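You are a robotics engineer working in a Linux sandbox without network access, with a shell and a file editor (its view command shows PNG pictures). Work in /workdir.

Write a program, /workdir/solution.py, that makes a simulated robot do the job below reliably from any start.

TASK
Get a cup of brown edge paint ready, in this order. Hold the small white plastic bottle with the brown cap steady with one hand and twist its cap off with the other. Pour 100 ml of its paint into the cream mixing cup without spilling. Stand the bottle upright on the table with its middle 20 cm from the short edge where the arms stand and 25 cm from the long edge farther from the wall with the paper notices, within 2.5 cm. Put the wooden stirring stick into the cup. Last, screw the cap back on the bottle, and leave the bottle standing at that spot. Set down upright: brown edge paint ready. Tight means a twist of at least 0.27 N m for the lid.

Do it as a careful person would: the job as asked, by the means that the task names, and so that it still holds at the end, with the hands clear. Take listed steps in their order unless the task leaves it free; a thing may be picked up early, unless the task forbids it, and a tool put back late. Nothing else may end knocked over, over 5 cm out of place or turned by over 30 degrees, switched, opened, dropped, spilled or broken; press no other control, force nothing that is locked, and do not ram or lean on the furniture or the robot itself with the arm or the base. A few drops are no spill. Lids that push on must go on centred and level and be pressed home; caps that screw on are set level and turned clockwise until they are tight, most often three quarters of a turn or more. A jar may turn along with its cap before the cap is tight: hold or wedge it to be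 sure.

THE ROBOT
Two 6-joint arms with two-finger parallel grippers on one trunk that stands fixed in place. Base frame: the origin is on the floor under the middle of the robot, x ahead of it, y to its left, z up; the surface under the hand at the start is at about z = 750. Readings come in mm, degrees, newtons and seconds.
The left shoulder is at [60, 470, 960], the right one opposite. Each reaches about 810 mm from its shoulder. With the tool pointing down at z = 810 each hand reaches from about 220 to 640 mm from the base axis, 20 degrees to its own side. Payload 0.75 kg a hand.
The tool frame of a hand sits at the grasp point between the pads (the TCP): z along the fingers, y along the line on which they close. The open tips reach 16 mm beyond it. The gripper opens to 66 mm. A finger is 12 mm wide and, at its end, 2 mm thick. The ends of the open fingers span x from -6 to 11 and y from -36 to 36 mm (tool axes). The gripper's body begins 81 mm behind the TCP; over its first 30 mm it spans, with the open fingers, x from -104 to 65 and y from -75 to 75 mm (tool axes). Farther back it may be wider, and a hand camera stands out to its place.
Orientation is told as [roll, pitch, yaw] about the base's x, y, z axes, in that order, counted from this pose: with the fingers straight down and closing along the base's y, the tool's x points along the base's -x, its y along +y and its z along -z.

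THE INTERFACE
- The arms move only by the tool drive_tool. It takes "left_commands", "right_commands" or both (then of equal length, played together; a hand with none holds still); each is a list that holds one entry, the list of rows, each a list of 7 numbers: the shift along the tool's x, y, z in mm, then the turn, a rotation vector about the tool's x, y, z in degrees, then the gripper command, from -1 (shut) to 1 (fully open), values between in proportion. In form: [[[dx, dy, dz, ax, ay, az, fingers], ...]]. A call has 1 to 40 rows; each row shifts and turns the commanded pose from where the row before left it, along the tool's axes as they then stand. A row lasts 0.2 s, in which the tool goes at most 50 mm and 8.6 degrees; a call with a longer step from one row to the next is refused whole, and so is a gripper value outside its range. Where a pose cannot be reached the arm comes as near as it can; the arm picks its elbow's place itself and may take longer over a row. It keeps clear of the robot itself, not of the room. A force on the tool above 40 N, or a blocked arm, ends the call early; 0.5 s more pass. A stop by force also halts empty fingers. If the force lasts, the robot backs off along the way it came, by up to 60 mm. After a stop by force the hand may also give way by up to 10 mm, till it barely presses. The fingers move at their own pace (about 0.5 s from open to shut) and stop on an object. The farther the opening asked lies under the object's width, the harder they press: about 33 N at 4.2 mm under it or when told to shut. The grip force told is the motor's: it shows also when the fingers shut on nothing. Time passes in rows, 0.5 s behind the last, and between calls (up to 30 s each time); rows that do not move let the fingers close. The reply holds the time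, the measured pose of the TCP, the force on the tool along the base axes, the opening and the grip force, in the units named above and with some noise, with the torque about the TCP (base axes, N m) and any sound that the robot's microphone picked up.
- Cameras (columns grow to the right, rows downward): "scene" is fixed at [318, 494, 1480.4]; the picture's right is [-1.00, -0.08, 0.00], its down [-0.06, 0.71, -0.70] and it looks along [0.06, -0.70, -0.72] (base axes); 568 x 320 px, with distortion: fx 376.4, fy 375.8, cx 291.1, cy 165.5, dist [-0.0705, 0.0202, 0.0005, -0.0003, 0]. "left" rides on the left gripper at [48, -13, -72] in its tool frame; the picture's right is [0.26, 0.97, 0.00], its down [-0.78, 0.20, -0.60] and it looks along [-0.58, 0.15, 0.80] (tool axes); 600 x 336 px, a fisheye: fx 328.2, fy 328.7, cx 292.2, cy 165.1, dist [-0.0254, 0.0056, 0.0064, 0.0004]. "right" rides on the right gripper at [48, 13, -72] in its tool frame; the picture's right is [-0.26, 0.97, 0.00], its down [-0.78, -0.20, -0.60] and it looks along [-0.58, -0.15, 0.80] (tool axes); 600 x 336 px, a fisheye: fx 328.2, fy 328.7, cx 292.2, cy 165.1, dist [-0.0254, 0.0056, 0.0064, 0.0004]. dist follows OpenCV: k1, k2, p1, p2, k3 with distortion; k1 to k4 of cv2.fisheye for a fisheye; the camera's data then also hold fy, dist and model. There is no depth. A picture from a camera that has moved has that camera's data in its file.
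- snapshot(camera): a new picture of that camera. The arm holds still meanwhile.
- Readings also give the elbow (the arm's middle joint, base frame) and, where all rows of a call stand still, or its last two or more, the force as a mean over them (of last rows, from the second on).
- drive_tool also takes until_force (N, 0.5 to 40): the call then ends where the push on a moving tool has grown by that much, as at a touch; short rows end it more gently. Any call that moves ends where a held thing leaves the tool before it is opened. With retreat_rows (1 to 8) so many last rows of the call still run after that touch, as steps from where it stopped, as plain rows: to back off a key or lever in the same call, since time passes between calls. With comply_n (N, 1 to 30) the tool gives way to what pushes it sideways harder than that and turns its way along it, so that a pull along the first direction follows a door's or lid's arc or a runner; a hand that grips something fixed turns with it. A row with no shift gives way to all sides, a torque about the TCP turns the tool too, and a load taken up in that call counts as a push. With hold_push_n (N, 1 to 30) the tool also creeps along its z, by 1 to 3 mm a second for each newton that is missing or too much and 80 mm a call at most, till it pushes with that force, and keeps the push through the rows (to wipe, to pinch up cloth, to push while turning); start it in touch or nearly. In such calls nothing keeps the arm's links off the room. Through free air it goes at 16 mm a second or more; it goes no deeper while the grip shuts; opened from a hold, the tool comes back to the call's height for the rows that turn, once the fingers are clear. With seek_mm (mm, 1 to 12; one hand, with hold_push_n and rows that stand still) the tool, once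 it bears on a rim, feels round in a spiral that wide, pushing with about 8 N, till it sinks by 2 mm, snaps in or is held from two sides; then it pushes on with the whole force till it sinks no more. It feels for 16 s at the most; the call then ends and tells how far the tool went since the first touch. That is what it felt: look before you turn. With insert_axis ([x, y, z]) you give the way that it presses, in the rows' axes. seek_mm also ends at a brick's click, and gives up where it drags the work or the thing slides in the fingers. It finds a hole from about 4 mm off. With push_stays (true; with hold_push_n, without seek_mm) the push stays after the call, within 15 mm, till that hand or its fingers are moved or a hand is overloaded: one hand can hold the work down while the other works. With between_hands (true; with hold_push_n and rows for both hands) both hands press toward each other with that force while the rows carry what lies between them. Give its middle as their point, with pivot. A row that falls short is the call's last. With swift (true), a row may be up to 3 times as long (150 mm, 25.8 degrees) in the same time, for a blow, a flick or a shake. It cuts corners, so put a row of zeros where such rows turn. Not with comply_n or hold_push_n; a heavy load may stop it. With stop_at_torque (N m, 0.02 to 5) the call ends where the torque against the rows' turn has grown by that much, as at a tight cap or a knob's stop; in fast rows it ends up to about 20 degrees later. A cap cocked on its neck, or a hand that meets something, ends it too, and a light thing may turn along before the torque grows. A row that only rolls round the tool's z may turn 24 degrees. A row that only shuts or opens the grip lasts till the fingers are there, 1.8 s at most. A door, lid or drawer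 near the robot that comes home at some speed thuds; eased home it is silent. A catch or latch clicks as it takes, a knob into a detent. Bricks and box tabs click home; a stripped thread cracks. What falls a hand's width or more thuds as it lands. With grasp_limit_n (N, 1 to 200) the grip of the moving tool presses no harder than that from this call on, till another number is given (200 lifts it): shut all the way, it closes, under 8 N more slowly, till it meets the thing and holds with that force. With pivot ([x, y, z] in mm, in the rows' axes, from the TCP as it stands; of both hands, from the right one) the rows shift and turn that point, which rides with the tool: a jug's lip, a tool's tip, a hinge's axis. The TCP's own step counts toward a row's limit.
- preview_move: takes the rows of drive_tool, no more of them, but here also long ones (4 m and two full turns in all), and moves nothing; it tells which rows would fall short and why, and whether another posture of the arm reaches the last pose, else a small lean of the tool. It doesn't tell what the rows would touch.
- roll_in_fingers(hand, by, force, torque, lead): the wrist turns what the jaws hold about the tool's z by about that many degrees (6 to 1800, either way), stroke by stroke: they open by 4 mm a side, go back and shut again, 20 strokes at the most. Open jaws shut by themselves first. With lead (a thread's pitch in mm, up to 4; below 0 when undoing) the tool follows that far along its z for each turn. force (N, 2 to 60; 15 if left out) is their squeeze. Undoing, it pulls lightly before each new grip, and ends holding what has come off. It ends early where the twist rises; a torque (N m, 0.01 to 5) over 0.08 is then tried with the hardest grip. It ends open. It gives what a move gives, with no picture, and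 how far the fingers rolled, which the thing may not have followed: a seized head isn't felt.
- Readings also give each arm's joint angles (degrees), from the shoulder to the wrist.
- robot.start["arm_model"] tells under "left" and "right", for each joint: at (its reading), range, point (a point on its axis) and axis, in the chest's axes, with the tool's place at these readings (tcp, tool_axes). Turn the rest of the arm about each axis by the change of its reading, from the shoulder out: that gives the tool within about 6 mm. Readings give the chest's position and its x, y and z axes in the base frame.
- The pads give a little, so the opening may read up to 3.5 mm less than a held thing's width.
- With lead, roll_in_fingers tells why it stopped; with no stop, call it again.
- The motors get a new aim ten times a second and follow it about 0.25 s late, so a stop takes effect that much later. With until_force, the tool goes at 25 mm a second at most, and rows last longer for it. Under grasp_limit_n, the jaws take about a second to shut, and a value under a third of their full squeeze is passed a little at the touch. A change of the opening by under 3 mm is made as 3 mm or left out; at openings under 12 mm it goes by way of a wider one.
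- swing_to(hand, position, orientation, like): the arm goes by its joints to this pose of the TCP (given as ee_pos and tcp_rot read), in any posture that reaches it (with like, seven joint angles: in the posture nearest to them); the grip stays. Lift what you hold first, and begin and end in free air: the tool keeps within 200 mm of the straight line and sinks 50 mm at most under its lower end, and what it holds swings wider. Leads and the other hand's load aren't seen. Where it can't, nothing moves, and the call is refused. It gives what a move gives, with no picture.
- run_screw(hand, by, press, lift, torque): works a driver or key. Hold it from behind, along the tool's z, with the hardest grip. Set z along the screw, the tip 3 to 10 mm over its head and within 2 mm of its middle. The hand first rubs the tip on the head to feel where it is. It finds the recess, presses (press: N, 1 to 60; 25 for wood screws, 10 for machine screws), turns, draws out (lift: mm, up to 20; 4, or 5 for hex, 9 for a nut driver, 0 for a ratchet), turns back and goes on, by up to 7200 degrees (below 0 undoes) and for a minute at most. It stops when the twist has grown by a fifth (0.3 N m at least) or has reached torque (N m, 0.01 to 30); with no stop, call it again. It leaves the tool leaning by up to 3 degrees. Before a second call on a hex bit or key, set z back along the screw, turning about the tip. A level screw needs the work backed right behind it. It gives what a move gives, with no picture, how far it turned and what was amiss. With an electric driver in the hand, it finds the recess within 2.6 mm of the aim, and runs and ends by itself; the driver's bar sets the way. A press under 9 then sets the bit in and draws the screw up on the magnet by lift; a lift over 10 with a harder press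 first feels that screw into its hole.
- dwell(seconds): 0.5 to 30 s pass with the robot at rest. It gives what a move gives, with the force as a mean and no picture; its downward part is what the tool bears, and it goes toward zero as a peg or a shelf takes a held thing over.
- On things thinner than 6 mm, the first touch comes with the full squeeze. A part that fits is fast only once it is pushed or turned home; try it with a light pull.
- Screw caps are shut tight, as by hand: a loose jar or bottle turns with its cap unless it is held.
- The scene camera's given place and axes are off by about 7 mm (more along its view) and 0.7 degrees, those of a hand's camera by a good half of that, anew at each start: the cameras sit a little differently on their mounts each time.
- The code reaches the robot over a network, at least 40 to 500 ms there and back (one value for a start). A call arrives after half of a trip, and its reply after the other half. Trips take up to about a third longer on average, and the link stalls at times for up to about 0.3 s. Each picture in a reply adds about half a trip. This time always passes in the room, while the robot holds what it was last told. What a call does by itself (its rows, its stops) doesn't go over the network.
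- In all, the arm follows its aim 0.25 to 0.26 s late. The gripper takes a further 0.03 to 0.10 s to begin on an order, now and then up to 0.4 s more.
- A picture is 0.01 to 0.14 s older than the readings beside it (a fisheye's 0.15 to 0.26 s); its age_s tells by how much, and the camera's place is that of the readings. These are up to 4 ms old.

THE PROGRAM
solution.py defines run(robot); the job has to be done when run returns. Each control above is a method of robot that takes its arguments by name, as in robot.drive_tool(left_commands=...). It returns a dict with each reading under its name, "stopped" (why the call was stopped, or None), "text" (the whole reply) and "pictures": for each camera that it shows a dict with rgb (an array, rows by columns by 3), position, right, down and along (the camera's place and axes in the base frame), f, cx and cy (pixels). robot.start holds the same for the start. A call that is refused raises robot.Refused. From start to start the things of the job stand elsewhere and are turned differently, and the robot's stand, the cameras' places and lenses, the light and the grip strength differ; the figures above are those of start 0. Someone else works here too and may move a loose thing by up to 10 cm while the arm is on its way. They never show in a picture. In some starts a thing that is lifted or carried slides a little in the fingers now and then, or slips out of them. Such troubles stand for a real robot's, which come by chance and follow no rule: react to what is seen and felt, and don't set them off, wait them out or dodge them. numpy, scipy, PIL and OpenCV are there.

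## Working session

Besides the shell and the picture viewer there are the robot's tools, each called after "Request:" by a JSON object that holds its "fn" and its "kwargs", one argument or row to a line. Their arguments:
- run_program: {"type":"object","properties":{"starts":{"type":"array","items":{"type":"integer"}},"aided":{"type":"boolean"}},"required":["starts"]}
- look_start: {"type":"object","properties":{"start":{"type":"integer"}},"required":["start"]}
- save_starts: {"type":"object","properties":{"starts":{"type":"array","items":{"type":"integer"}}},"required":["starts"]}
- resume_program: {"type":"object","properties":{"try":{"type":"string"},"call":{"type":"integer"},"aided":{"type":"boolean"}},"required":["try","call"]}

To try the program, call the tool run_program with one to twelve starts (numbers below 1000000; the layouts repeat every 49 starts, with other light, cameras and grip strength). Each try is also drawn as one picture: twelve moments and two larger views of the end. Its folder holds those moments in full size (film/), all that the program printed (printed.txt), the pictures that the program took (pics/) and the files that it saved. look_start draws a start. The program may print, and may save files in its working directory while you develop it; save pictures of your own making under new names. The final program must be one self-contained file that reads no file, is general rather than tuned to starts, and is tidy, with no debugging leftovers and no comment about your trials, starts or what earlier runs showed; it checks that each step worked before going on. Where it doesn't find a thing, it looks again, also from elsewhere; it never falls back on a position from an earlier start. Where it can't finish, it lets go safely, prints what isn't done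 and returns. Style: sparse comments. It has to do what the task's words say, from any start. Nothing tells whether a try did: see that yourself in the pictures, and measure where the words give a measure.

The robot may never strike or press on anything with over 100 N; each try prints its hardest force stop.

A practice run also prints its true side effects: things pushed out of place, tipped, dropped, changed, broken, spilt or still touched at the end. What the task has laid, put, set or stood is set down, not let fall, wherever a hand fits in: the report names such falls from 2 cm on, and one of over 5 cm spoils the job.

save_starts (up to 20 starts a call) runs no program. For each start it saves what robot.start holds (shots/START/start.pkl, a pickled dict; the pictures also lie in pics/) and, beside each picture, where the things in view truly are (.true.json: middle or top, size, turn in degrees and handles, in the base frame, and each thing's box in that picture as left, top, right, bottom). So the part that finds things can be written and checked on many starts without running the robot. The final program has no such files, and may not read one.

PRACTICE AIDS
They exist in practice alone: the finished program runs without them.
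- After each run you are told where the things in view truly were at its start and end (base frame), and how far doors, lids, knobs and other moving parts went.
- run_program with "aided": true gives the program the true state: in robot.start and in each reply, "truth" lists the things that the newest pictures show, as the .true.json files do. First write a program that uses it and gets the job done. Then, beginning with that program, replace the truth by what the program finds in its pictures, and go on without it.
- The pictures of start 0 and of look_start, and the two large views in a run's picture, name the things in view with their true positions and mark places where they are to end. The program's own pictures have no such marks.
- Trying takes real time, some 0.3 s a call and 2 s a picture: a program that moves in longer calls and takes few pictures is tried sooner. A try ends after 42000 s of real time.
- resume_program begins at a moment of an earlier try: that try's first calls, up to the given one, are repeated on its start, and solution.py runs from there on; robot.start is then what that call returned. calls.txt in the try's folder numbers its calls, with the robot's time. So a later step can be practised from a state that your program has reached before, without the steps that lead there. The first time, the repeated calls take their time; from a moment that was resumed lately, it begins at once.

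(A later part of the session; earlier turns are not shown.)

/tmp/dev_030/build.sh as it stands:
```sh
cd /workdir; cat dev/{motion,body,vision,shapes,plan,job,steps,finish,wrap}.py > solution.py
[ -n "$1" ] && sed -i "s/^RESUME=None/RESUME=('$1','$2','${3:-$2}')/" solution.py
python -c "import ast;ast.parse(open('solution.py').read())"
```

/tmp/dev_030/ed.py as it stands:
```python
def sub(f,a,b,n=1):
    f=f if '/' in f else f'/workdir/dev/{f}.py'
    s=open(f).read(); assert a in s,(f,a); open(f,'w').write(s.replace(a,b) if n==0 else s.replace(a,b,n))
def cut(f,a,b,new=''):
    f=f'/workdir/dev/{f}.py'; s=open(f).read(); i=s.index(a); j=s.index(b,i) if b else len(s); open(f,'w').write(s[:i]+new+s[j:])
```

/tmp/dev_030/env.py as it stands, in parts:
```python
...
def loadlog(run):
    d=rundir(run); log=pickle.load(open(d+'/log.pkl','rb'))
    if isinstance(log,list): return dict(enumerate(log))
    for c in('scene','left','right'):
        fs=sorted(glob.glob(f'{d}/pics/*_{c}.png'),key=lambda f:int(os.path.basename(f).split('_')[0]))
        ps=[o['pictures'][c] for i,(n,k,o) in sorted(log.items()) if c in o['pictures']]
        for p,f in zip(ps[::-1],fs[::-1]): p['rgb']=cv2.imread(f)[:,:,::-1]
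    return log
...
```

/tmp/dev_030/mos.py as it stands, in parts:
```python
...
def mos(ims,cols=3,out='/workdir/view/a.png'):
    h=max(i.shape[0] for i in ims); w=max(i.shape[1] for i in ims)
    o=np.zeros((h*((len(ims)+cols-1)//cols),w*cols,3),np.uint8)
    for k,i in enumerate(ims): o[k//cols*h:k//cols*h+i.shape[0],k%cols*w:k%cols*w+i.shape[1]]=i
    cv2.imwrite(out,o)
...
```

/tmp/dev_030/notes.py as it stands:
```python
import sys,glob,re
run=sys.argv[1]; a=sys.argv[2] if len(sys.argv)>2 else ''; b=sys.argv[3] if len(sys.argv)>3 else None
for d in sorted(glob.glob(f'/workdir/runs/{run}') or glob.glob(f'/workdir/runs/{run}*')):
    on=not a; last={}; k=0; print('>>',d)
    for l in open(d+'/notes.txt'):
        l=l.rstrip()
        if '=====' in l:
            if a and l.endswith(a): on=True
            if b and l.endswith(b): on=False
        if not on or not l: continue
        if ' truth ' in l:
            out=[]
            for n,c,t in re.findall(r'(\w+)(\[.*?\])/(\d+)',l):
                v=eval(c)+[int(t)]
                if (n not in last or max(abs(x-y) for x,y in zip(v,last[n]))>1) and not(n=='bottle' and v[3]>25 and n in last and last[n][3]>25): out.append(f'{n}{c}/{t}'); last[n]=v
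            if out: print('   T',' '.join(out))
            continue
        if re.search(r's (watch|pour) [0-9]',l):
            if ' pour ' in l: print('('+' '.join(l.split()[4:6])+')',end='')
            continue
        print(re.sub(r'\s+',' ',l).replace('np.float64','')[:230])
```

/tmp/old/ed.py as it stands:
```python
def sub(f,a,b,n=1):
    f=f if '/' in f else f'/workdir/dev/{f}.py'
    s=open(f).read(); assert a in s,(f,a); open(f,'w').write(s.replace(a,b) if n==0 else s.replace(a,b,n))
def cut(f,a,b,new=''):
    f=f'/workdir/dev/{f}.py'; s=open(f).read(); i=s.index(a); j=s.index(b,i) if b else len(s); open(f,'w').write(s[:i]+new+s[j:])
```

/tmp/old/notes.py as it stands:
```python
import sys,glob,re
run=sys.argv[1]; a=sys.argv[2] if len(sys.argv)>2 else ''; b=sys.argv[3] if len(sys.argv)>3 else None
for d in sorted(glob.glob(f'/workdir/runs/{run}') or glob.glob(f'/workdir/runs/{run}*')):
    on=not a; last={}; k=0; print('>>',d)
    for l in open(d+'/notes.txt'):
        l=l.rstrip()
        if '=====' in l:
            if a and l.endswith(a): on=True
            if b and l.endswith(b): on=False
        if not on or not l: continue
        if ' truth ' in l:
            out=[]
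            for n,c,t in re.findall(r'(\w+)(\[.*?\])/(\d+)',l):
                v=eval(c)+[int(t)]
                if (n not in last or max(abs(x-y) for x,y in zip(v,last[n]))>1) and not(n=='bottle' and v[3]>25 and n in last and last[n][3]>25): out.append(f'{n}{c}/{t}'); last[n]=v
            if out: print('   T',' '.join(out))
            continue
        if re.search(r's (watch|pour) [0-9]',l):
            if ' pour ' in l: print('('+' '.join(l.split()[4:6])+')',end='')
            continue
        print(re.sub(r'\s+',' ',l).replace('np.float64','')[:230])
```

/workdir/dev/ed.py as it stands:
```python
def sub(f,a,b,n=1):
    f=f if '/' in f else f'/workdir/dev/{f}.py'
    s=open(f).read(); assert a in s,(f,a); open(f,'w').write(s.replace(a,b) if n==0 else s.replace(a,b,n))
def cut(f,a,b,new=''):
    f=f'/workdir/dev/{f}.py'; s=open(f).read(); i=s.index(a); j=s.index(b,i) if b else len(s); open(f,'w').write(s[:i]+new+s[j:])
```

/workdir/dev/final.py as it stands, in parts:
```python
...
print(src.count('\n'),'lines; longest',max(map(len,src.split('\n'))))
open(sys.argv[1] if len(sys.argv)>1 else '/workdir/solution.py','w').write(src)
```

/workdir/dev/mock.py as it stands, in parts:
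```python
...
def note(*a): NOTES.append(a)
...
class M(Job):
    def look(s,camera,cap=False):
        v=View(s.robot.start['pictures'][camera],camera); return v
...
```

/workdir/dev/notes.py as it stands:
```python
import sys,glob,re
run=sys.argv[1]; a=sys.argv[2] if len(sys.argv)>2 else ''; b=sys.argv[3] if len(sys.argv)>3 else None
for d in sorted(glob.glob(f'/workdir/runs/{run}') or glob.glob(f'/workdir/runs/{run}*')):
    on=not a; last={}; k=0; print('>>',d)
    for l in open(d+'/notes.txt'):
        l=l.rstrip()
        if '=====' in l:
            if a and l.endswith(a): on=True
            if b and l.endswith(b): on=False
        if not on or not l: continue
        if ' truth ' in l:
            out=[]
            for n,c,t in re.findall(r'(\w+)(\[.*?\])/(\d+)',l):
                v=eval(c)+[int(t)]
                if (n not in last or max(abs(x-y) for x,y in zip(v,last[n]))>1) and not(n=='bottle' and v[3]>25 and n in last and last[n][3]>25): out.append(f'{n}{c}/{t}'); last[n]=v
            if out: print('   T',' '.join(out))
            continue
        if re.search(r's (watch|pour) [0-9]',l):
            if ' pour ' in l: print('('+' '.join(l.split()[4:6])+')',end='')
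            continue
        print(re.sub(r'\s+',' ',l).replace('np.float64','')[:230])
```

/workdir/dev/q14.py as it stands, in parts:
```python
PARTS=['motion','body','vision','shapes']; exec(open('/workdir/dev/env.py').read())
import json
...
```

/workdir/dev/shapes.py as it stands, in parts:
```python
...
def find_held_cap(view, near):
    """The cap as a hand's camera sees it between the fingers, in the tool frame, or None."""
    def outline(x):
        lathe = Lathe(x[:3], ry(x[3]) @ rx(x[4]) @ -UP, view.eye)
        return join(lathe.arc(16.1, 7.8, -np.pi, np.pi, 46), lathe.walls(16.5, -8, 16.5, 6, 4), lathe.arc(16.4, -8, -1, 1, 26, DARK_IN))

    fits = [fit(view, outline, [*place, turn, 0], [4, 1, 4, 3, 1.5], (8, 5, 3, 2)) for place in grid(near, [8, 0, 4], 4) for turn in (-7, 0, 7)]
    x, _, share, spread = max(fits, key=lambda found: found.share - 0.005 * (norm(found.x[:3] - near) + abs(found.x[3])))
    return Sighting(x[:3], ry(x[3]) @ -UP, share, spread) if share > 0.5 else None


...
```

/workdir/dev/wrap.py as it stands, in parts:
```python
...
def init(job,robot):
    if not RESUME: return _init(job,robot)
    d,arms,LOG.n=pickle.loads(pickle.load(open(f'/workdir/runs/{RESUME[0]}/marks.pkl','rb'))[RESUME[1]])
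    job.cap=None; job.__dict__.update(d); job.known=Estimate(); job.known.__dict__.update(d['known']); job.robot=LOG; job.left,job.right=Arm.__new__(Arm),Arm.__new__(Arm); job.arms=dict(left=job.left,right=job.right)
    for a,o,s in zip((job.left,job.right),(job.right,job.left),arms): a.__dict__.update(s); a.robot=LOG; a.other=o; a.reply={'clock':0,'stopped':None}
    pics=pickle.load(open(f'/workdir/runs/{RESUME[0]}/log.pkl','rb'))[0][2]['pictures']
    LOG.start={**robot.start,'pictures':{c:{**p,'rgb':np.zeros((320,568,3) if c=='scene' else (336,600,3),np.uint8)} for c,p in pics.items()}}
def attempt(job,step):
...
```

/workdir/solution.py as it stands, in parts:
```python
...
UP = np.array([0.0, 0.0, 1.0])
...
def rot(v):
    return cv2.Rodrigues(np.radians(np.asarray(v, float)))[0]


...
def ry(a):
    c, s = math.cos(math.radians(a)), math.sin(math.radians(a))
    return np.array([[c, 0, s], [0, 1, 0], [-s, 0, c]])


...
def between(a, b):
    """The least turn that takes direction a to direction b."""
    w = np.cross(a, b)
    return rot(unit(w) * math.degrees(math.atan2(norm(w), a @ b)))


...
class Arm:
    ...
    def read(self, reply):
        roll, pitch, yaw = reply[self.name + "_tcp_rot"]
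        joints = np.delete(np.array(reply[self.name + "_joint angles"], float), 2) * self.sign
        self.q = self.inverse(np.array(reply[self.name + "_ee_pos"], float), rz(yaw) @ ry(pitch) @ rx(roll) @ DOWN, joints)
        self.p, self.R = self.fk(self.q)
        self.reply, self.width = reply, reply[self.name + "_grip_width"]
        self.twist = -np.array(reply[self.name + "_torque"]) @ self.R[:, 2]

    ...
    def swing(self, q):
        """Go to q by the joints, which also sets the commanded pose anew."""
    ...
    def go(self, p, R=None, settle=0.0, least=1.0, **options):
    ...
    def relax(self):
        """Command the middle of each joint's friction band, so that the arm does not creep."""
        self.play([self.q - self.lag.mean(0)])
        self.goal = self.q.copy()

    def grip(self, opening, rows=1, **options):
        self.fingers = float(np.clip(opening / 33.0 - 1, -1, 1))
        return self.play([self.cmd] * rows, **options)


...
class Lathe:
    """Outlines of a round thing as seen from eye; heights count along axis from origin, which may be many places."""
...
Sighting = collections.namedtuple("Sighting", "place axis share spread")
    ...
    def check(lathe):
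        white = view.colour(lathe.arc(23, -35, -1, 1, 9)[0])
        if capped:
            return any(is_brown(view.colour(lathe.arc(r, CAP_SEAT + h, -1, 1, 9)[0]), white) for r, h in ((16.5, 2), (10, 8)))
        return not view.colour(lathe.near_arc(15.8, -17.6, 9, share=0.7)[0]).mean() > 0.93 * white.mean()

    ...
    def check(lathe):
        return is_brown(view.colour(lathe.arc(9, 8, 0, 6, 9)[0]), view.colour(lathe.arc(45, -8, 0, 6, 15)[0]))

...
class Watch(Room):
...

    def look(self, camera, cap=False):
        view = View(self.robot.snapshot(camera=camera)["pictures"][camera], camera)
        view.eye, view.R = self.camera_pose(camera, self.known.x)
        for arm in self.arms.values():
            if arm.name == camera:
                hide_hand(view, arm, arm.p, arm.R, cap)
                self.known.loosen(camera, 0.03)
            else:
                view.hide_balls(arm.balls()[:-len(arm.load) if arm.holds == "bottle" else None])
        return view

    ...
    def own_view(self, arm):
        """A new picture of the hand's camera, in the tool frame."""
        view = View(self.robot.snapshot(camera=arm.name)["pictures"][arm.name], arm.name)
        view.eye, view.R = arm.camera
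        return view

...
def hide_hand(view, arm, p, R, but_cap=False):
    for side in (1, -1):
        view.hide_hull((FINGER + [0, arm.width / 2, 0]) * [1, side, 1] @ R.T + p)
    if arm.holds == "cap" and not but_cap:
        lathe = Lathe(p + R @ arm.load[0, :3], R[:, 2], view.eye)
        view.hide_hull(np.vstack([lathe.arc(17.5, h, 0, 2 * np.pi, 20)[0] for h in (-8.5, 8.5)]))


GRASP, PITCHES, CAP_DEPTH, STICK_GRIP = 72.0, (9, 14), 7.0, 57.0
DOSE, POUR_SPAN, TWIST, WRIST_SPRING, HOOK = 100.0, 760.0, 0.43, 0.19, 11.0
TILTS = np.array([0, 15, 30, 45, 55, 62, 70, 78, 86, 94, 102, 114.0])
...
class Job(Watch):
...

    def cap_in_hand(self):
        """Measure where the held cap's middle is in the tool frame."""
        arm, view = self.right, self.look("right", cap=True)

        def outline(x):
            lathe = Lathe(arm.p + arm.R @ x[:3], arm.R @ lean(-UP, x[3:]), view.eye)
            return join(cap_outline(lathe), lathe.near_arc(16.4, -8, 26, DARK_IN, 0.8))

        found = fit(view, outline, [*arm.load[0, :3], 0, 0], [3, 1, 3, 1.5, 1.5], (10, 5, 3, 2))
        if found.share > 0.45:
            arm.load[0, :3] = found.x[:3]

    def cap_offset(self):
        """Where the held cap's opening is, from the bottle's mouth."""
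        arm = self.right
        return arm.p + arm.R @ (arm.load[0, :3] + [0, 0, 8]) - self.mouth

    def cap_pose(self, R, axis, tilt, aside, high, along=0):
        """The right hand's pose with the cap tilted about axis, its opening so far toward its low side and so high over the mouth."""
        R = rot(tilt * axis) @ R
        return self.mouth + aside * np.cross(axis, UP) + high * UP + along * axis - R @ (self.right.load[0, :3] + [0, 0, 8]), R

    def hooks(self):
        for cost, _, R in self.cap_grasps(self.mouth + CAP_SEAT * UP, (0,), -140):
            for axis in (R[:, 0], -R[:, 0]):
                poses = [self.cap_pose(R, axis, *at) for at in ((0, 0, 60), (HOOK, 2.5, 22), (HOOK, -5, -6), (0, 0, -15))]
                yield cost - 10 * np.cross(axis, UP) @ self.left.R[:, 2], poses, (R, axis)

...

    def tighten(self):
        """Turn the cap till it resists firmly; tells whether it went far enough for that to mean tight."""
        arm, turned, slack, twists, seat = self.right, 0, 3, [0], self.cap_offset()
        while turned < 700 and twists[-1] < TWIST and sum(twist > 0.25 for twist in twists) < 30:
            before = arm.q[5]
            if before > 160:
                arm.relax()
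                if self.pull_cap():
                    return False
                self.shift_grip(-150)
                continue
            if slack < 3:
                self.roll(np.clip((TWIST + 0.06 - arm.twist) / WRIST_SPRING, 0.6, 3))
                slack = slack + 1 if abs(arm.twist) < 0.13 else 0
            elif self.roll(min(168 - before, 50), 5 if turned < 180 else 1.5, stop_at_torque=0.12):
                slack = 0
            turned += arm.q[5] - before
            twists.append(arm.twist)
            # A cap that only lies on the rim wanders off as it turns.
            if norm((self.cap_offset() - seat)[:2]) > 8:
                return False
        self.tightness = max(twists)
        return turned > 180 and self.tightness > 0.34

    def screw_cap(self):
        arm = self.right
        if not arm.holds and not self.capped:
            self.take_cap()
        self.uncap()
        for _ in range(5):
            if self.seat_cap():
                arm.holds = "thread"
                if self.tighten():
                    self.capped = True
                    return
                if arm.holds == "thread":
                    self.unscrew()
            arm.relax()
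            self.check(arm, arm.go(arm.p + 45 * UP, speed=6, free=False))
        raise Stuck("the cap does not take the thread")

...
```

```bash
cd /workdir; python - <<'E'
exec(open('/workdir/dev/ed.py').read())
sub('shapes','''    return Sighting(x[:3], ry(x[3]) @ -UP, share, spread) if share > 0.5 else None''','''    return Sighting(x[:3], ry(x[3] - np.clip(x[3], -3, 3)) @ -UP, share, spread) if share > 0.5 else None''')
sub('shapes','''in the tool frame, or None."""
    def outline(x):
        lathe = Lathe(x[:3], ry''','''in the tool frame, or None; a slight lean is put down to noise."""
    def outline(x):
        lathe = Lathe(x[:3], ry''')
sub('job','def look(self, camera, cap=False):','def look(self, camera):')
sub('job','hide_hand(view, arm, arm.p, arm.R, cap)','hide_hand(view, arm, arm.p, arm.R)')
cut('finish','    def cap_in_hand(self):','    def hooks(self):','''    def cap_in_hand(self):
        arm, view = self.right, self.own_view(self.right)
        hide_hand(view, arm, np.zeros(3), np.eye(3), but_cap=True)
        found = find_held_cap(view, arm.load[0, :3])
        note("cap in hand", found and (found.place, np.degrees(-found.axis[0]), found.share), arm.load[0, :3])  #D
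        if found:
            arm.load[0, :3], arm.up = found.place, found.axis

    def cap_opening(self):
        return self.right.load[0, :3] - 8 * self.right.up

    def cap_offset(self):
        """Where the held cap's opening is, from the bottle's mouth."""
        return self.right.p + self.right.R @ self.cap_opening() - self.mouth

    def cap_pose(self, R, axis, tilt, aside, high, along=0):
        """The right hand's pose with the cap tilted about axis, its opening so far toward its low side and so high over the mouth."""
        R = rot(tilt * axis) @ R @ between(self.right.up, -UP)
        return self.mouth + aside * np.cross(axis, UP) + high * UP + along * axis - R @ self.cap_opening(), R

''')
sub('finish','''    def tighten(self):''','''    def centre_on_cap(self):
        """Grip the seated cap anew, so that the wrist turns it about its own axis."""
        arm, left = self.right, self.left
        arm.relax()
        on_bottle = (arm.p + arm.R @ arm.load[0, :3] - left.p) @ left.R
        arm.grip(50, rows=2)
        cap = left.p + left.R @ on_bottle
        self.look("right")  #D
        self.check(arm, arm.go(cap + CAP_DEPTH * UP, between(arm.R[:, 2], -UP) @ arm.R, speed=4, settle=0.7))
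        self.look("right")  #D
        arm.relax()
        arm.grip(0)
        arm.load[0, :3], arm.up = (cap - arm.p) @ arm.R * [1, 0, 1], -UP
        self.check(arm, arm.go(arm.p - (self.cap_offset()[2] + 14) * UP, speed=2, free=False))
        note("centred", arm.load[0, :3], arm.width, self.cap_offset(), arm.force.round())  #D
        self.look("right")  #D

    def tighten(self):''')
sub('finish','''                arm.holds = "thread"
                if self.tighten():''','''                arm.holds = "thread"
                if abs(arm.load[0, 0]) > OFF_CENTRE or abs(arm.up[0]) > 0.03:
                    self.centre_on_cap()
                if self.tighten():''')
sub('steps','DOSE, POUR_SPAN, TWIST, WRIST_SPRING, HOOK = 100.0, 760.0, 0.43, 0.19, 11.0','DOSE, POUR_SPAN, TWIST, WRIST_SPRING, HOOK, OFF_CENTRE = 100.0, 760.0, 0.43, 0.19, 11.0, 2.5')
sub('mock','def look(s,camera,cap=False)','def look(s,camera)')
E
bash dev/build.sh; sed -i 's/^RESUME=None/RESUME=None; OFF_CENTRE=-1/' solution.py; grep -n "OFF_CENTRE" solution.py; cat dev/build.sh
```

```text
1254:DOSE, POUR_SPAN, TWIST, WRIST_SPRING, HOOK, OFF_CENTRE = 100.0, 760.0, 0.43, 0.19, 11.0, 2.5
2083:                if abs(arm.load[0, 0]) > OFF_CENTRE or abs(arm.up[0]) > 0.03:
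2180:RESUME=None; OFF_CENTRE=-1
cd /workdir; cat dev/{motion,body,vision,shapes,plan,job,steps,finish,wrap}.py > solution.py
[ -n "$1" ] && sed -i "s/^RESUME=None/RESUME=('$1','$2','${3:-$2}')/" solution.py
python -c "import ast;ast.parse(open('solution.py').read())"
```

Request:
{"fn": "run_program", "kwargs": {
  "starts": [19601,19626,19627,19629],
  "aided": true
}}

```text
start 19601: the program ran to its end; ended at 471 s after 357 calls; force stops 0; side effects: none; picture: runs/036_start19601/film.png
truly, at the start (base frame, mm): brown paint bottle middle [456.0, -69.0, 824.0], turned 9.0 degrees; mixing cup middle [620.0, 62.0, 795.0], turned 121.0 degrees; steel table top [830.0, -220.0, 750.0], turned -90.0 degrees; stirring stick middle [418.0, 0.0, 752.0], turned -5.0 degrees; lid middle [456.0, -69.0, 893.0], turned 8.0 degrees; leather tab middle [399.0, -224.0, 751.0], turned -45.0 degrees; leather tab middle [339.0, -272.0, 751.0], turned -40.0 degrees; leather tab middle [382.0, -270.0, 754.0], turned 33.0 degrees; leather tab middle [370.0, -275.0, 752.0], turned 75.0 degrees; leather tab middle [347.0, -286.0, 753.0], turned -79.0 degrees; leather tab middle [419.0, -258.0, 758.0], turned 1.0 degrees; leather tab middle [416.0, -268.0, 756.0], turned -33.0 degrees; leather tab middle [409.0, -277.0, 757.0], turned 5.0 degrees; leather tab middle [426.0, -253.0, 753.0], turned 3.0 degrees; leather tab middle [408.0, -271.0, 752.0], turned 15.0 degrees; leather tab middle [246.0, -286.0, 751.0], turned -66.0 degrees
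truly, at the end (base frame, mm): brown paint bottle middle [409.0, -88.0, 824.0], turned -3.0 degrees; mixing cup middle [620.0, 62.0, 795.0], turned 121.0 degrees; steel table top [830.0, -220.0, 750.0], turned -90.0 degrees; stirring stick middle [633.0, 71.0, 824.0], turned -154.0 degrees; pink paint box flap middle [264.0, -452.0, 807.0], turned to -0.0 degrees (shut 0.0, open 115.0); edge paint box middle [260.0, -494.0, 788.0], turned -95.0 degrees; pink box roller middle [258.0, -524.0, 794.0], turned to 0.0 degrees (shut 0.0, open 360.0); round bamboo stand middle [274.0, -498.0, 759.0], turned -90.0 degrees; leather tab middle [240.0, -368.0, 751.0], turned -58.0 degrees; leather tab middle [325.0, -418.0, 755.0], turned -63.0 degrees; leather tab middle [321.0, -375.0, 760.0], turned -30.0 degrees; leather tab middle [319.0, -396.0, 754.0], turned -45.0 degrees; leather tab middle [343.0, -399.0, 759.0], turned -43.0 degrees; leather tab middle [332.0, -376.0, 758.0], turned 3.0 degrees; leather tab middle [344.0, -436.0, 755.0], turned -35.0 degrees; leather tab middle [323.0, -382.0, 753.0], turned -13.0 degrees
truly, parts that move: pink paint box flap turns from 0 (shut) to 115 (open) degrees: -0 at the start, -0 to -0 on the way, -0 at the end; pink box roller turns from 0 (shut) to 360 (open) degrees: 0 at the start, 0 to 0 on the way, 0 at the end
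survey 0; make_room 30; uncap 30; pour 95; stand_bottle 183; put_stick_in 197; put_stick_in: the left hand was stopped: stopped in row 4 (left hand): the held thing left the tool; the commanded pose is now the measured one
screw_cap 266; [261] leave 344; Brown edge paint ready: 102 ml in the cup, the cap turned to 0.44 N m, the bottle 5 mm from its spot.

start 19626: the program ran to its end; ended at 425 s after 332 calls; force stops 0; side effects: none; picture: runs/036_start19626/film.png
truly, at the start (base frame, mm): brown paint bottle middle [336.0, -233.0, 824.0], turned -149.0 degrees; mixing cup middle [552.0, -2.0, 795.0], turned 158.0 degrees; steel table top [830.0, -270.0, 750.0], turned -90.0 degrees; stirring stick middle [255.0, -45.0, 752.0], turned 25.0 degrees; lid middle [336.0, -233.0, 893.0], turned -149.0 degrees; leather tab middle [338.0, -323.0, 751.0], turned -40.0 degrees; leather tab middle [399.0, -274.0, 751.0], turned -45.0 degrees; leather tab middle [246.0, -336.0, 751.0], turned -66.0 degrees; leather tab middle [347.0, -336.0, 753.0], turned -79.0 degrees; leather tab middle [270.0, -347.0, 751.0], turned -68.0 degrees; leather tab middle [382.0, -320.0, 754.0], turned 33.0 degrees; leather tab middle [370.0, -325.0, 752.0], turned 75.0 degrees; leather tab middle [224.0, -343.0, 751.0], turned -88.0 degrees; leather tab middle [419.0, -308.0, 758.0], turned 1.0 degrees; leather tab middle [409.0, -327.0, 757.0], turned 5.0 degrees; leather tab middle [416.0, -318.0, 756.0], turned -33.0 degrees
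truly, at the end (base frame, mm): brown paint bottle middle [400.0, -141.0, 824.0], turned -145.0 degrees; mixing cup middle [552.0, -2.0, 795.0], turned 158.0 degrees; steel table top [830.0, -270.0, 750.0], turned -90.0 degrees; stirring stick middle [569.0, 4.0, 820.0], turned 12.0 degrees; pink paint box flap middle [264.0, -502.0, 807.0], turned to -0.0 degrees (shut 0.0, open 115.0); edge paint box middle [260.0, -544.0, 788.0], turned -95.0 degrees; pink box roller middle [258.0, -574.0, 794.0], turned to 0.0 degrees (shut 0.0, open 360.0); leather tab middle [240.0, -418.0, 751.0], turned -58.0 degrees; leather tab middle [321.0, -425.0, 760.0], turned -30.0 degrees; leather tab middle [319.0, -446.0, 754.0], turned -45.0 degrees; leather tab middle [332.0, -426.0, 758.0], turned 3.0 degrees; leather tab middle [325.0, -468.0, 755.0], turned -63.0 degrees; leather tab middle [323.0, -432.0, 753.0], turned -13.0 degrees; round bamboo stand middle [274.0, -549.0, 759.0], turned -90.0 degrees; leather tab middle [343.0, -449.0, 759.0], turned -43.0 degrees; leather tab middle [224.0, -343.0, 751.0], turned -88.0 degrees
truly, parts that move: pink paint box flap turns from 0 (shut) to 115 (open) degrees: -0 at the start, -0 to -0 on the way, -0 at the end; pink box roller turns from 0 (shut) to 360 (open) degrees: 0 at the start, 0 to 0 on the way, 0 at the end
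survey 0; make_room 28; uncap 28; pour 89; stand_bottle 200; put_stick_in 213; screw_cap 253; [262] leave 319; Brown edge paint ready: 99 ml in the cup, the cap turned to 0.48 N m, the bottle 2 mm from its spot.

start 19627: the program ran to its end; ended at 495 s after 347 calls; force stops 0; side effects: none; picture: runs/036_start19627/film.png
truly, at the start (base frame, mm): brown paint bottle middle [511.0, -54.0, 824.0], turned 169.0 degrees; mixing cup middle [628.0, 26.0, 795.0], turned 9.0 degrees; steel table top [830.0, -220.0, 750.0], turned -90.0 degrees; stirring stick middle [329.0, 9.0, 752.0], turned -40.0 degrees; lid middle [511.0, -54.0, 893.0], turned 169.0 degrees; leather tab middle [399.0, -224.0, 751.0], turned -45.0 degrees; leather tab middle [339.0, -272.0, 751.0], turned -40.0 degrees; leather tab middle [382.0, -270.0, 754.0], turned 33.0 degrees; leather tab middle [419.0, -258.0, 758.0], turned 1.0 degrees; leather tab middle [370.0, -275.0, 752.0], turned 75.0 degrees; leather tab middle [347.0, -286.0, 753.0], turned -79.0 degrees; leather tab middle [416.0, -268.0, 756.0], turned -33.0 degrees; leather tab middle [409.0, -277.0, 757.0], turned 5.0 degrees; leather tab middle [426.0, -253.0, 753.0], turned 3.0 degrees; leather tab middle [365.0, -298.0, 751.0], turned -96.0 degrees; leather tab middle [246.0, -286.0, 751.0], turned -66.0 degrees
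truly, at the end (base frame, mm): brown paint bottle middle [408.0, -85.0, 824.0], turned 144.0 degrees; mixing cup middle [628.0, 26.0, 795.0], turned 9.0 degrees; stirring stick middle [643.0, 18.0, 820.0], turned 158.0 degrees; pink paint box flap middle [264.0, -452.0, 807.0], turned to -0.0 degrees (shut 0.0, open 115.0); edge paint box middle [260.0, -494.0, 788.0], turned -95.0 degrees; pink box roller middle [258.0, -524.0, 794.0], turned to 0.0 degrees (shut 0.0, open 360.0); round bamboo stand middle [274.0, -498.0, 759.0], turned -90.0 degrees; leather tab middle [240.0, -368.0, 751.0], turned -58.0 degrees; leather tab middle [325.0, -418.0, 755.0], turned -63.0 degrees; leather tab middle [321.0, -375.0, 760.0], turned -30.0 degrees; leather tab middle [319.0, -396.0, 754.0], turned -45.0 degrees; leather tab middle [343.0, -399.0, 759.0], turned -43.0 degrees; leather tab middle [332.0, -376.0, 758.0], turned 3.0 degrees; leather tab middle [344.0, -436.0, 755.0], turned -35.0 degrees; leather tab middle [323.0, -382.0, 753.0], turned -13.0 degrees; leather tab middle [334.0, -406.0, 752.0], turned 20.0 degrees
truly, parts that move: pink paint box flap turns from 0 (shut) to 115 (open) degrees: -0 at the start, -0 to -0 on the way, -0 at the end; pink box roller turns from 0 (shut) to 360 (open) degrees: 0 at the start, 0 to 0 on the way, 0 at the end
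survey 0; make_room 30; uncap 30; pour 107; stand_bottle 182; put_stick_in 200; screw_cap 270; [261] leave 334; Brown edge paint ready: 98 ml in the cup, the cap turned to 0.47 N m, the bottle 5 mm from its spot.

start 19629: the program ran to its end; ended at 509 s after 303 calls; force stops 0; side effects: none; picture: runs/036_start19629/film.png
truly, at the start (base frame, mm): brown paint bottle middle [404.0, -79.0, 824.0], turned -33.0 degrees; mixing cup middle [623.0, 16.0, 795.0], turned -39.0 degrees; steel table top [830.0, -270.0, 750.0], turned -90.0 degrees; stirring stick middle [361.0, 85.0, 752.0], turned -165.0 degrees; lid middle [404.0, -79.0, 893.0], turned -33.0 degrees; leather tab middle [399.0, -274.0, 751.0], turned -45.0 degrees; leather tab middle [339.0, -322.0, 751.0], turned -40.0 degrees; leather tab middle [382.0, -320.0, 754.0], turned 33.0 degrees; leather tab middle [347.0, -336.0, 753.0], turned -79.0 degrees; leather tab middle [370.0, -325.0, 752.0], turned 75.0 degrees; leather tab middle [246.0, -336.0, 751.0], turned -66.0 degrees; leather tab middle [419.0, -308.0, 758.0], turned 1.0 degrees; leather tab middle [270.0, -347.0, 751.0], turned -68.0 degrees; leather tab middle [416.0, -318.0, 756.0], turned -33.0 degrees; leather tab middle [409.0, -327.0, 757.0], turned 5.0 degrees; leather tab middle [426.0, -303.0, 753.0], turned 3.0 degrees
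truly, at the end (base frame, mm): brown paint bottle middle [405.0, -141.0, 824.0], turned -35.0 degrees; mixing cup middle [623.0, 16.0, 795.0], turned -39.0 degrees; stirring stick middle [625.0, 32.0, 819.0], turned 83.0 degrees; pink paint box flap middle [264.0, -502.0, 807.0], turned to -0.0 degrees (shut 0.0, open 115.0); edge paint box middle [260.0, -544.0, 788.0], turned -95.0 degrees; pink box roller middle [258.0, -574.0, 794.0], turned to 0.0 degrees (shut 0.0, open 360.0); leather tab middle [240.0, -418.0, 751.0], turned -58.0 degrees; leather tab middle [321.0, -425.0, 760.0], turned -30.0 degrees; leather tab middle [319.0, -446.0, 754.0], turned -45.0 degrees; leather tab middle [332.0, -426.0, 758.0], turned 3.0 degrees; leather tab middle [224.0, -343.0, 751.0], turned -88.0 degrees; leather tab middle [323.0, -432.0, 753.0], turned -13.0 degrees; leather tab middle [325.0, -468.0, 755.0], turned -63.0 degrees; round bamboo stand middle [274.0, -548.0, 759.0], turned -90.0 degrees; leather tab middle [326.0, -402.0, 754.0], turned 37.0 degrees; leather tab middle [270.0, -347.0, 751.0], turned -68.0 degrees
truly, parts that move: pink paint box flap turns from 0 (shut) to 115 (open) degrees: -0 at the start, -0 to -0 on the way, -0 at the end; pink box roller turns from 0 (shut) to 360 (open) degrees: 0 at the start, 0 to 0 on the way, 0 at the end
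survey 0; make_room 26; uncap 26; pour 88; stand_bottle 182; put_stick_in 197; screw_cap 235; [260] leave 290; Brown edge paint ready: 107 ml in the cup, the cap turned to 0.46 N m, the bottle 3 mm from its spot.
```

```bash
cd /workdir; python dev/notes.py 036_start19601 put_stick_in leave | grep -v " learn .*True" | cut -c1-150; for s in 19626 19627 19629; do grep -h "cap in hand\|centred" runs/036_start$s/notes.txt | cut -c1-150; done
```

```text
>> /workdir/runs/036_start19601
#197 247s ===== put_stick_in
   T bottle[408, -87, 824]/0 cup[620, 62, 795]/0 stick[418, 0, 752]/0 lid[224, -437, 996]/7
#201 255s stick [415.89 5.22 174.93]
#201 255s pinch left (180, 0, 30)
#204 261s stick True [412.72 0.62 175.91] [0.2 0.86]
#210 267s stick True [412.64 2.37 176.17] [0.29 0.78]
#217 275s down 13 [ -0.2 -1.1 -11. ] [-6. 15. 8.]
#218 276s down 16 [ -0.1 -1.4 -11. ] [-7. 8. 14.]
#221 279s stick width 12.8 [-1.46 0.77 8.6 ] [ 0.79 -1.05 -1.14]
   T stick[416, 0, 811]/1
#223 282s plan the cup 24 gap 21 [ -26. 49. 62. -61. 34. -107.]
#224 284s STOPPED drive_tool stopped in row 4 (left hand): the held thing left the tool; the commanded pose is now the measured one
#224 284s TROUBLE ne 1948, in put_stick_in
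 self.dip_stick()
 ~~~~~~~~~~~~~~^^
 File "solution.py", line 1918, in dip_stick
 R, tip, out = self.over_cup()
 ~~~~~~~~~~~~~^^
 File "solution.py", line 1906, in over_cup
 self.travel(arm, path[0])
 ~~~~~~~~~~~^^^^^^^^^^^^^^
 File "solution.py", line 929, in travel
 self.check(arm, arm.follow(path[1:], speed=36, turn=8))
 ~~~~~~~~~~^^^^^^^^^^^^^^^^^^^^^^^^^^^^^^^^^^^^^^^^^^^^^
 File "solution.py", line 933, in check
 raise Stuck(f"the {arm.name} hand was stopped: {stopped}")
<run_path>.Stuck: the left hand was stopped: stopped in row 4 (left hand): the held thing left the tool; the commanded pose is now the measured one
   T stick[399, 13, 752]/180 lid[230, -436, 997]/7
#233 298s stick [396.15 17.66 -0.65]
#233 298s pinch left (0, 0, 30)
#236 305s stick True [391.74 15.55 0.18] [0.19 0.56]
#242 311s stick True [393.01 16.21 -0.1 ] [0.29 0.75]
#244 314s down 13 [ -0.4 0.3 -11.1] [-7. 16. 6.]
#245 316s down 16 [ 0.2 -1.9 -11. ] [-4. 7. 12.]
#248 318s stick width 12.8 [-1.85 3.89 6.68] [ 0.72 -0.99 -1.11]
   T stick[397, 14, 817]/179
#250 321s plan the cup 22 gap 18 [ -26. 47. 68. -68. 27. -112.]
   T stick[631, 69, 946]/94
   T stick[630, 70, 828]/94
   T stick[633, 71, 824]/95
#266 345s handle [616.14 69.02 845.33] [667.3 90.56 885.66] 0.3
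#266 345s ===== screw_cap
#267 346s plan the bottle 23 gap 40 [-59. 53. 89. -2. -45. 3.]
#271 356s sight left [407.38 -87.02 898.22] [ 1.76 -2.02] 0.75 tool [-64.57 2.91 82.12] dq [ 0.5 0.2 -0.4 -0.5 2.3 -2. ]
#279 362s sight left [406.05 -84.92 897.85] [ 0.94 -0.77] 0.8 tool [-69.02 -0.35 35.79] dq [ 0.5 0.2 -0.4 -0.5 2.2 -1.9]
#285 367s sight left [406.35 -84. 897.97] [ 0.42 -0.21] 0.85 tool [-74.07 -0.03 11.42] dq [ 0.5 0.2 -0.4 -0.5 2.2 -1.8]
#295 377s closed left 50.6
#295 377s plan the bottle's mouth 2 gap 40 [ 48. 36. 66. 0. 78. -138.]
   T lid[403, -87, 960]/4
#297 383s cap in hand (([-2.84, 0.15, 9.03]), (1.1001553550250323), (0.8284883720930233)) [ 0.02 -0.1 7.69]
#298 383s sight right [406.15 -83.42 897.97] [-0.94 0.1 ] 0.84 tool [ 2.44 -0.04 71.74] dq [ 0.5 0.1 0.1 0.1 -0.7 -1.8]
   T lid[408, -90, 926]/12
#305 390s sight right [407.35 -83.76 898.88] [0.58 0.07] 0.74 tool [-1.63 2.24 36.23] dq [ 0.5 0.1 0. 0.1 -0.8 -1.9]
#314 400s hook [-0.46 -2.12 -2.5 ] [3. 4. 7.]
#315 401s hook [ 1.25 1.54 -6.13] [-16. -16. -1.]
#316 403s hook [-1.2 0.35 -8.34] [19. 14. -0.]
#317 404s hook [-0.04 1.67 -8.15] [-13. -18. -1.]
#318 407s hook [ 0.31 1.41 -10.42] [-15. -19. -2.]
#319 409s hook [ -0.74 0.47 -10.51] [18. 19. 3.]
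   T lid[407, -86, 897]/1
#335 423s centred [ 0.88 -0. 4.79] 31.8 [ -0.4 0.09 -10.61] [-5. -6. 8.]
#337 426s twist 49.46 0.1 [ -0.62 -0.51 -10.9 ] None
#338 429s twist 99.53 0.12 [ -1.53 -0.9 -11.7 ] None
#339 432s twist 149.53 0.1 [ -2.31 -0.48 -12.2 ] None
#340 434s twist 199.49 0.08 [ -2.17 0.75 -12.71] None
#341 442s twist 249.07 0.15 [ -1.64 1.24 -13.31] None
#342 446s STOPPED drive_tool stopped in row 9 (right hand): the torque grew by the amount asked; the commanded pose is now the measured one
#342 446s twist 259.86 -0.02 [ -1.37 1.32 -13.41] None
#343 446s twist 260.54 0.44 [ -1.26 1.33 -13.41] None
   T lid[408, -86, 894]/0
#277 341s cap in hand (([1.33, 0.24, 6.1 ]), np.float64(-0.0), np.float64(0.7503828483920368)) [0.5  0.3  7.25]
#307 375s centred [1.13 0.   6.78] 31.8 [ 1.79  2.19 -6.91] [ 8.  8. 21.]
#293 410s cap in hand (([-0.25, -0.01,  9.67]), np.float64(0.3191063053464724), np.float64(0.872093023255814)) [0.32 0.16 6.07]
#325 446s centred [-0.5   0.    6.45] 31.8 [ 1.47  1.49 -9.06] [-12. -14.   8.]
#254 415s cap in hand (([0.53, 0.14, 6.87]), np.float64(-0.0), np.float64(0.7946026986506748)) [0.81 0.4  5.95]
#280 453s centred [-0.07  0.    7.85] 31.7 [ 1.25  1.81 -7.44] [-8. -8. 10.]
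```

```bash
cd /workdir; python dev/notes.py 036_start19629 pour stand_bottle | grep -v " learn .*True" | cut -c1-700; grep -n "pour 2\|pour 1\|watch" runs/036_start19629/notes.txt | tail -32 | cut -c1-120
```

```text
>> /workdir/runs/036_start19629
#88 171s ===== pour
   T bottle[404, -78, 824]/0 cup[623, 16, 795]/0 stick[361, 85, 752]/0 lid[403, -78, 952]/0
#89 171s pour way [90. 78. 65. 62. 62. 44. 40. 34. 27. 20. 16. 16.] 24 39 40 (285, 210, 24) [ -39. 57. 73. 22. -43. -108.] [ 29. 57. 34. 19. 47. 118.]
   T lid[671, -81, 926]/46
#93 185s rim (([620.37, 14.16, 842.49]), ([ 0.05, -0.79]), ([618.97, 16.13, 840. ]), (0.926829268292683))
   T bottle[543, -45, 847]/1
#95 189s bottle in hand [-1.08 -0.43 0.51 -0.42 -0.28] 0.61 [-71.44 0.59 -13.15]
   T bottle[540, -50, 844]/30
#97 193s bottle in hand [-0.77 -0.61 -0.3 -0.48 -0.23] 0.6 [-71.44 0.59 -13.15]
#100 196s cup from lip [ 2.36 -2.88 1.79]
#102 199s bottle in hand [-1.17 -0.52 0.02 -0.44 -0.25] 0.69 [-71.44 0.59 -13.15]
#107 204s cup from lip [ 1.72 -0.72 1.15]
#109 207s bottle in hand [-1.44 -0.43 0.35 -0.45 -0.22] 0.65 [-71.44 0.59 -13.15]
#115 213s cup from lip [-0.21 -0.04 -0.08]
(52 0.0)(55 0)(58 0)(61 0)(64 0)(67 0)(70 0)(72.6 0)(74.5 0)(76.3 0)(77.6 0)(78.9 0)(80.2 0)(81.3 0)(82.4 0)(83.5 1.1)(84.7 0.4)(85.8 7.7)(87.0 14.8)(88.2 26.6)(89.5 35.8)(90.8 49.1)(92.1 57.5)(93.7 70.0)(94.7 79.5)(95.1 85.5)(95.4 92.2)(95.7 94.0)(96.0 96.0)(96.5 97.4)(97.1 103.1)#180 276s poured [106.82316306413047, 106.84830846869342, 107.15542486097642]
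   T bottle[548, -48, 849]/1
#182 283s bottle in hand [-2.15 0.62 -2.42 0.34 1.66] 0.68 [-71.44 0.59 -13.15]
160:#147 244s pour 244.5 84.7 0.4 0.1
162:#149 246s watch 0 [-0.1  1.1  0.6] 0.87 0.79 [ 0.3 34. ]
163:#149 246s pour 246.4 85.8 7.7 1.8
165:#151 248s watch 0 [-0.1  1.1  0.6] 0.86 0.74 [ 0.35 34.  ]
166:#151 248s pour 248.3 87.0 14.8 3.8
168:#153 250s watch 0 [-0.1  1.2  0.6] 0.86 0.74 [ 0.32 36.  ]
169:#153 250s pour 250.1 88.2 26.6 5.1
171:#155 252s watch 0 [-0.2  1.1  0.8] 0.86 0.72 [ 0.45 36.  ]
172:#155 252s pour 251.9 89.5 35.8 5.8
174:#157 254s watch 0 [-0.2  1.1  0.9] 0.86 0.69 [ 0.36 36.  ]
175:#157 254s pour 253.7 90.8 49.1 6.3
177:#159 256s watch 0 [-0.1  1.1  0.8] 0.86 0.74 [ 0.44 36.  ]
178:#159 256s pour 255.5 92.1 57.5 6.0
180:#161 257s watch 0 [-0.1  1.   0.8] 0.84 0.74 [ 0.46 36.  ]
181:#161 257s pour 257.3 93.7 70.0 5.8
183:#163 259s watch 0 [-0.1  1.   0.9] 0.86 0.74 [ 0.49 36.  ]
184:#163 259s pour 259.1 94.7 79.5 6.1
186:#165 261s watch 0 [-0.2  1.   0.8] 0.86 0.74 [ 0.57 36.  ]
187:#165 261s pour 260.9 95.1 85.5 4.3
189:#167 263s watch 0 [-0.1  1.1  0.8] 0.86 0.76 [ 0.55 35.  ]
190:#167 263s pour 262.7 95.4 92.2 3.5
192:#169 264s watch 0 [-0.1  1.1  0.8] 0.86 0.68 [ 0.5 31. ]
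193:#169 264s pour 264.5 95.7 94.0 2.4
195:#171 266s watch 0 [-0.2  1.1  0.7] 0.83 0.69 [ 0.55 31.  ]
196:#171 266s pour 266.2 96.0 96.0 1.1
198:#173 268s watch 0 [-0.2  1.1  0.8] 0.86 0.82 [ 0.44 31.  ]
199:#173 268s pour 268.0 96.5 97.4 1.0
201:#175 270s watch 0 [-0.2  1.1  0.5] 0.85 0.73 [ 0.62 20.  ]
202:#175 270s pour 269.8 97.1 103.1 2.0
204:#178 276s watch 0 [-0.2  1.   0.7] 0.87 0.87 [ 0.61 36.  ]
206:#179 276s watch 0 [-0.2  1.1  0.7] 0.89 0.87 [ 0.6 36. ]
208:#180 276s watch 0 [-0.1  1.1  0.6] 0.87 0.87 [ 0.6 36. ]
```

```bash
cd /workdir; cat > dev/q17.py <<'E'
PARTS=['motion']; exec(open('/workdir/dev/env.py').read())
log=loadlog(sys.argv[1]); x,y=int(sys.argv[2]),int(sys.argv[3]); ims=[]
for i in map(int,sys.argv[4:]):
    im=log[i][2]['pictures']['right']['rgb'][max(0,y-60):y+60,x-60:x+60,::-1]; im=cv2.resize(im,(450,450),interpolation=cv2.INTER_CUBIC); cv2.putText(im,str(i),(4,16),0,.5,(255,0,0),2); ims.append(im)
mos(ims,4)
E
python dev/q17.py 036_start19629 175 70 163 165 167 169 171 173 175 179
bash dev/build.sh 036_start19601 screw_cap
python - <<'E'
s=open('/workdir/solution.py').read()
s=s.replace("    LOG.start={**robot.start","    for a in(job.left,job.right): a.read(robot.start)\n    for a in(job.left,job.right): a.swing(a.q)\n    LOG.start={**robot.start")
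open('/workdir/solution.py','w').write(s)
E
```

```text
(no output)
```

View /workdir/view/a.png

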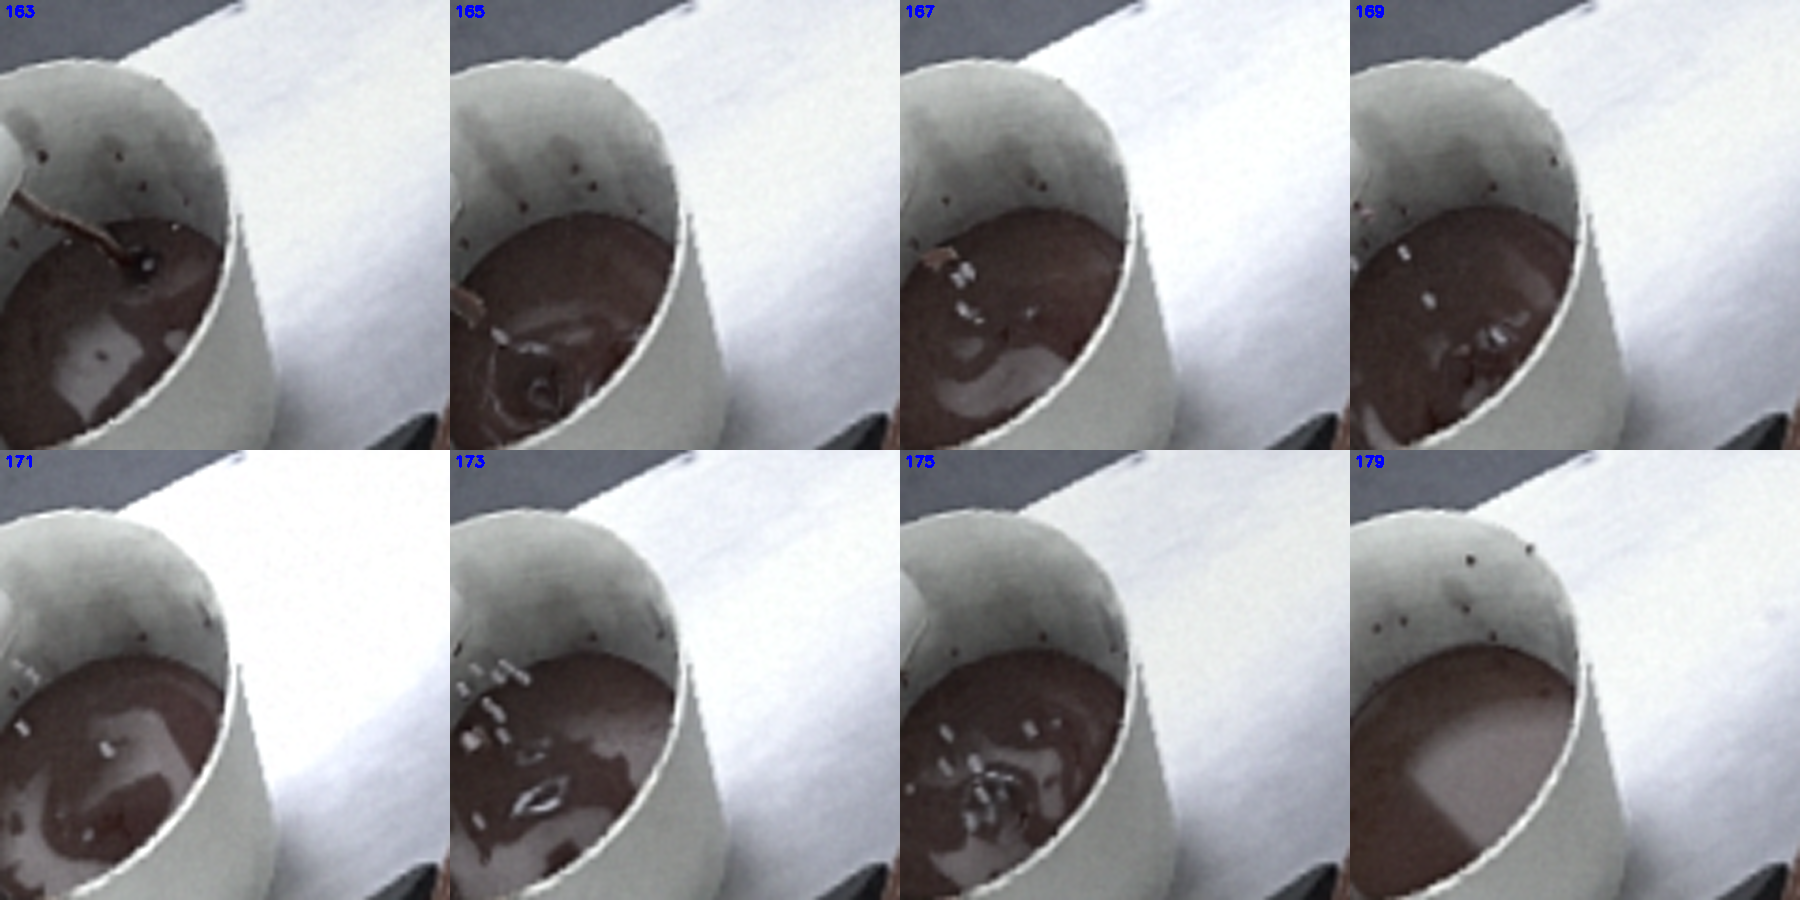

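Request:
{"fn": "resume_program", "kwargs": {
  "try": "035_start19601",
  "call": 235,
  "aided": true
}}

```text
start 19601: the program ran to its end; ended at 431 s after 82 calls; force stops 0; side effects: none; picture: runs/037_start19601/film.png
truly, at the start (base frame, mm): brown paint bottle middle [456.0, -69.0, 824.0], turned 9.0 degrees; mixing cup middle [620.0, 62.0, 795.0], turned 121.0 degrees; steel table top [830.0, -220.0, 750.0], turned -90.0 degrees; stirring stick middle [418.0, 0.0, 752.0], turned -5.0 degrees; lid middle [456.0, -69.0, 893.0], turned 8.0 degrees; leather tab middle [399.0, -224.0, 751.0], turned -45.0 degrees; leather tab middle [339.0, -272.0, 751.0], turned -40.0 degrees; leather tab middle [382.0, -270.0, 754.0], turned 33.0 degrees; leather tab middle [370.0, -275.0, 752.0], turned 75.0 degrees; leather tab middle [347.0, -286.0, 753.0], turned -79.0 degrees; leather tab middle [419.0, -258.0, 758.0], turned 1.0 degrees; leather tab middle [416.0, -268.0, 756.0], turned -33.0 degrees; leather tab middle [409.0, -277.0, 757.0], turned 5.0 degrees; leather tab middle [426.0, -253.0, 753.0], turned 3.0 degrees; leather tab middle [408.0, -271.0, 752.0], turned 15.0 degrees; leather tab middle [246.0, -286.0, 751.0], turned -66.0 degrees
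truly, at the end (base frame, mm): brown paint bottle middle [407.0, -88.0, 824.0], turned -4.0 degrees; mixing cup middle [620.0, 62.0, 795.0], turned 121.0 degrees; steel table top [830.0, -220.0, 750.0], turned -90.0 degrees; stirring stick middle [635.0, 67.0, 824.0], turned -162.0 degrees; pink paint box flap middle [264.0, -452.0, 807.0], turned to -0.0 degrees (shut 0.0, open 115.0); edge paint box middle [260.0, -494.0, 788.0], turned -95.0 degrees; pink box roller middle [258.0, -524.0, 794.0], turned to 0.0 degrees (shut 0.0, open 360.0); round bamboo stand middle [274.0, -498.0, 759.0], turned -90.0 degrees; leather tab middle [240.0, -368.0, 751.0], turned -58.0 degrees; leather tab middle [325.0, -418.0, 755.0], turned -63.0 degrees; leather tab middle [319.0, -396.0, 754.0], turned -45.0 degrees; leather tab middle [321.0, -375.0, 760.0], turned -30.0 degrees; leather tab middle [343.0, -399.0, 759.0], turned -43.0 degrees; leather tab middle [332.0, -376.0, 758.0], turned 3.0 degrees; leather tab middle [344.0, -436.0, 755.0], turned -35.0 degrees; leather tab middle [323.0, -382.0, 753.0], turned -13.0 degrees
truly, parts that move: pink paint box flap turns from 0 (shut) to 115 (open) degrees: -0 at the start, -0 to -0 on the way, -0 at the end; pink box roller turns from 0 (shut) to 360 (open) degrees: 0 at the start, 0 to 0 on the way, 0 at the end
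screw_cap 268; [272] leave 335; Brown edge paint ready: 102 ml in the cup, the cap turned to 0.44 N m, the bottle 5 mm from its spot.
```

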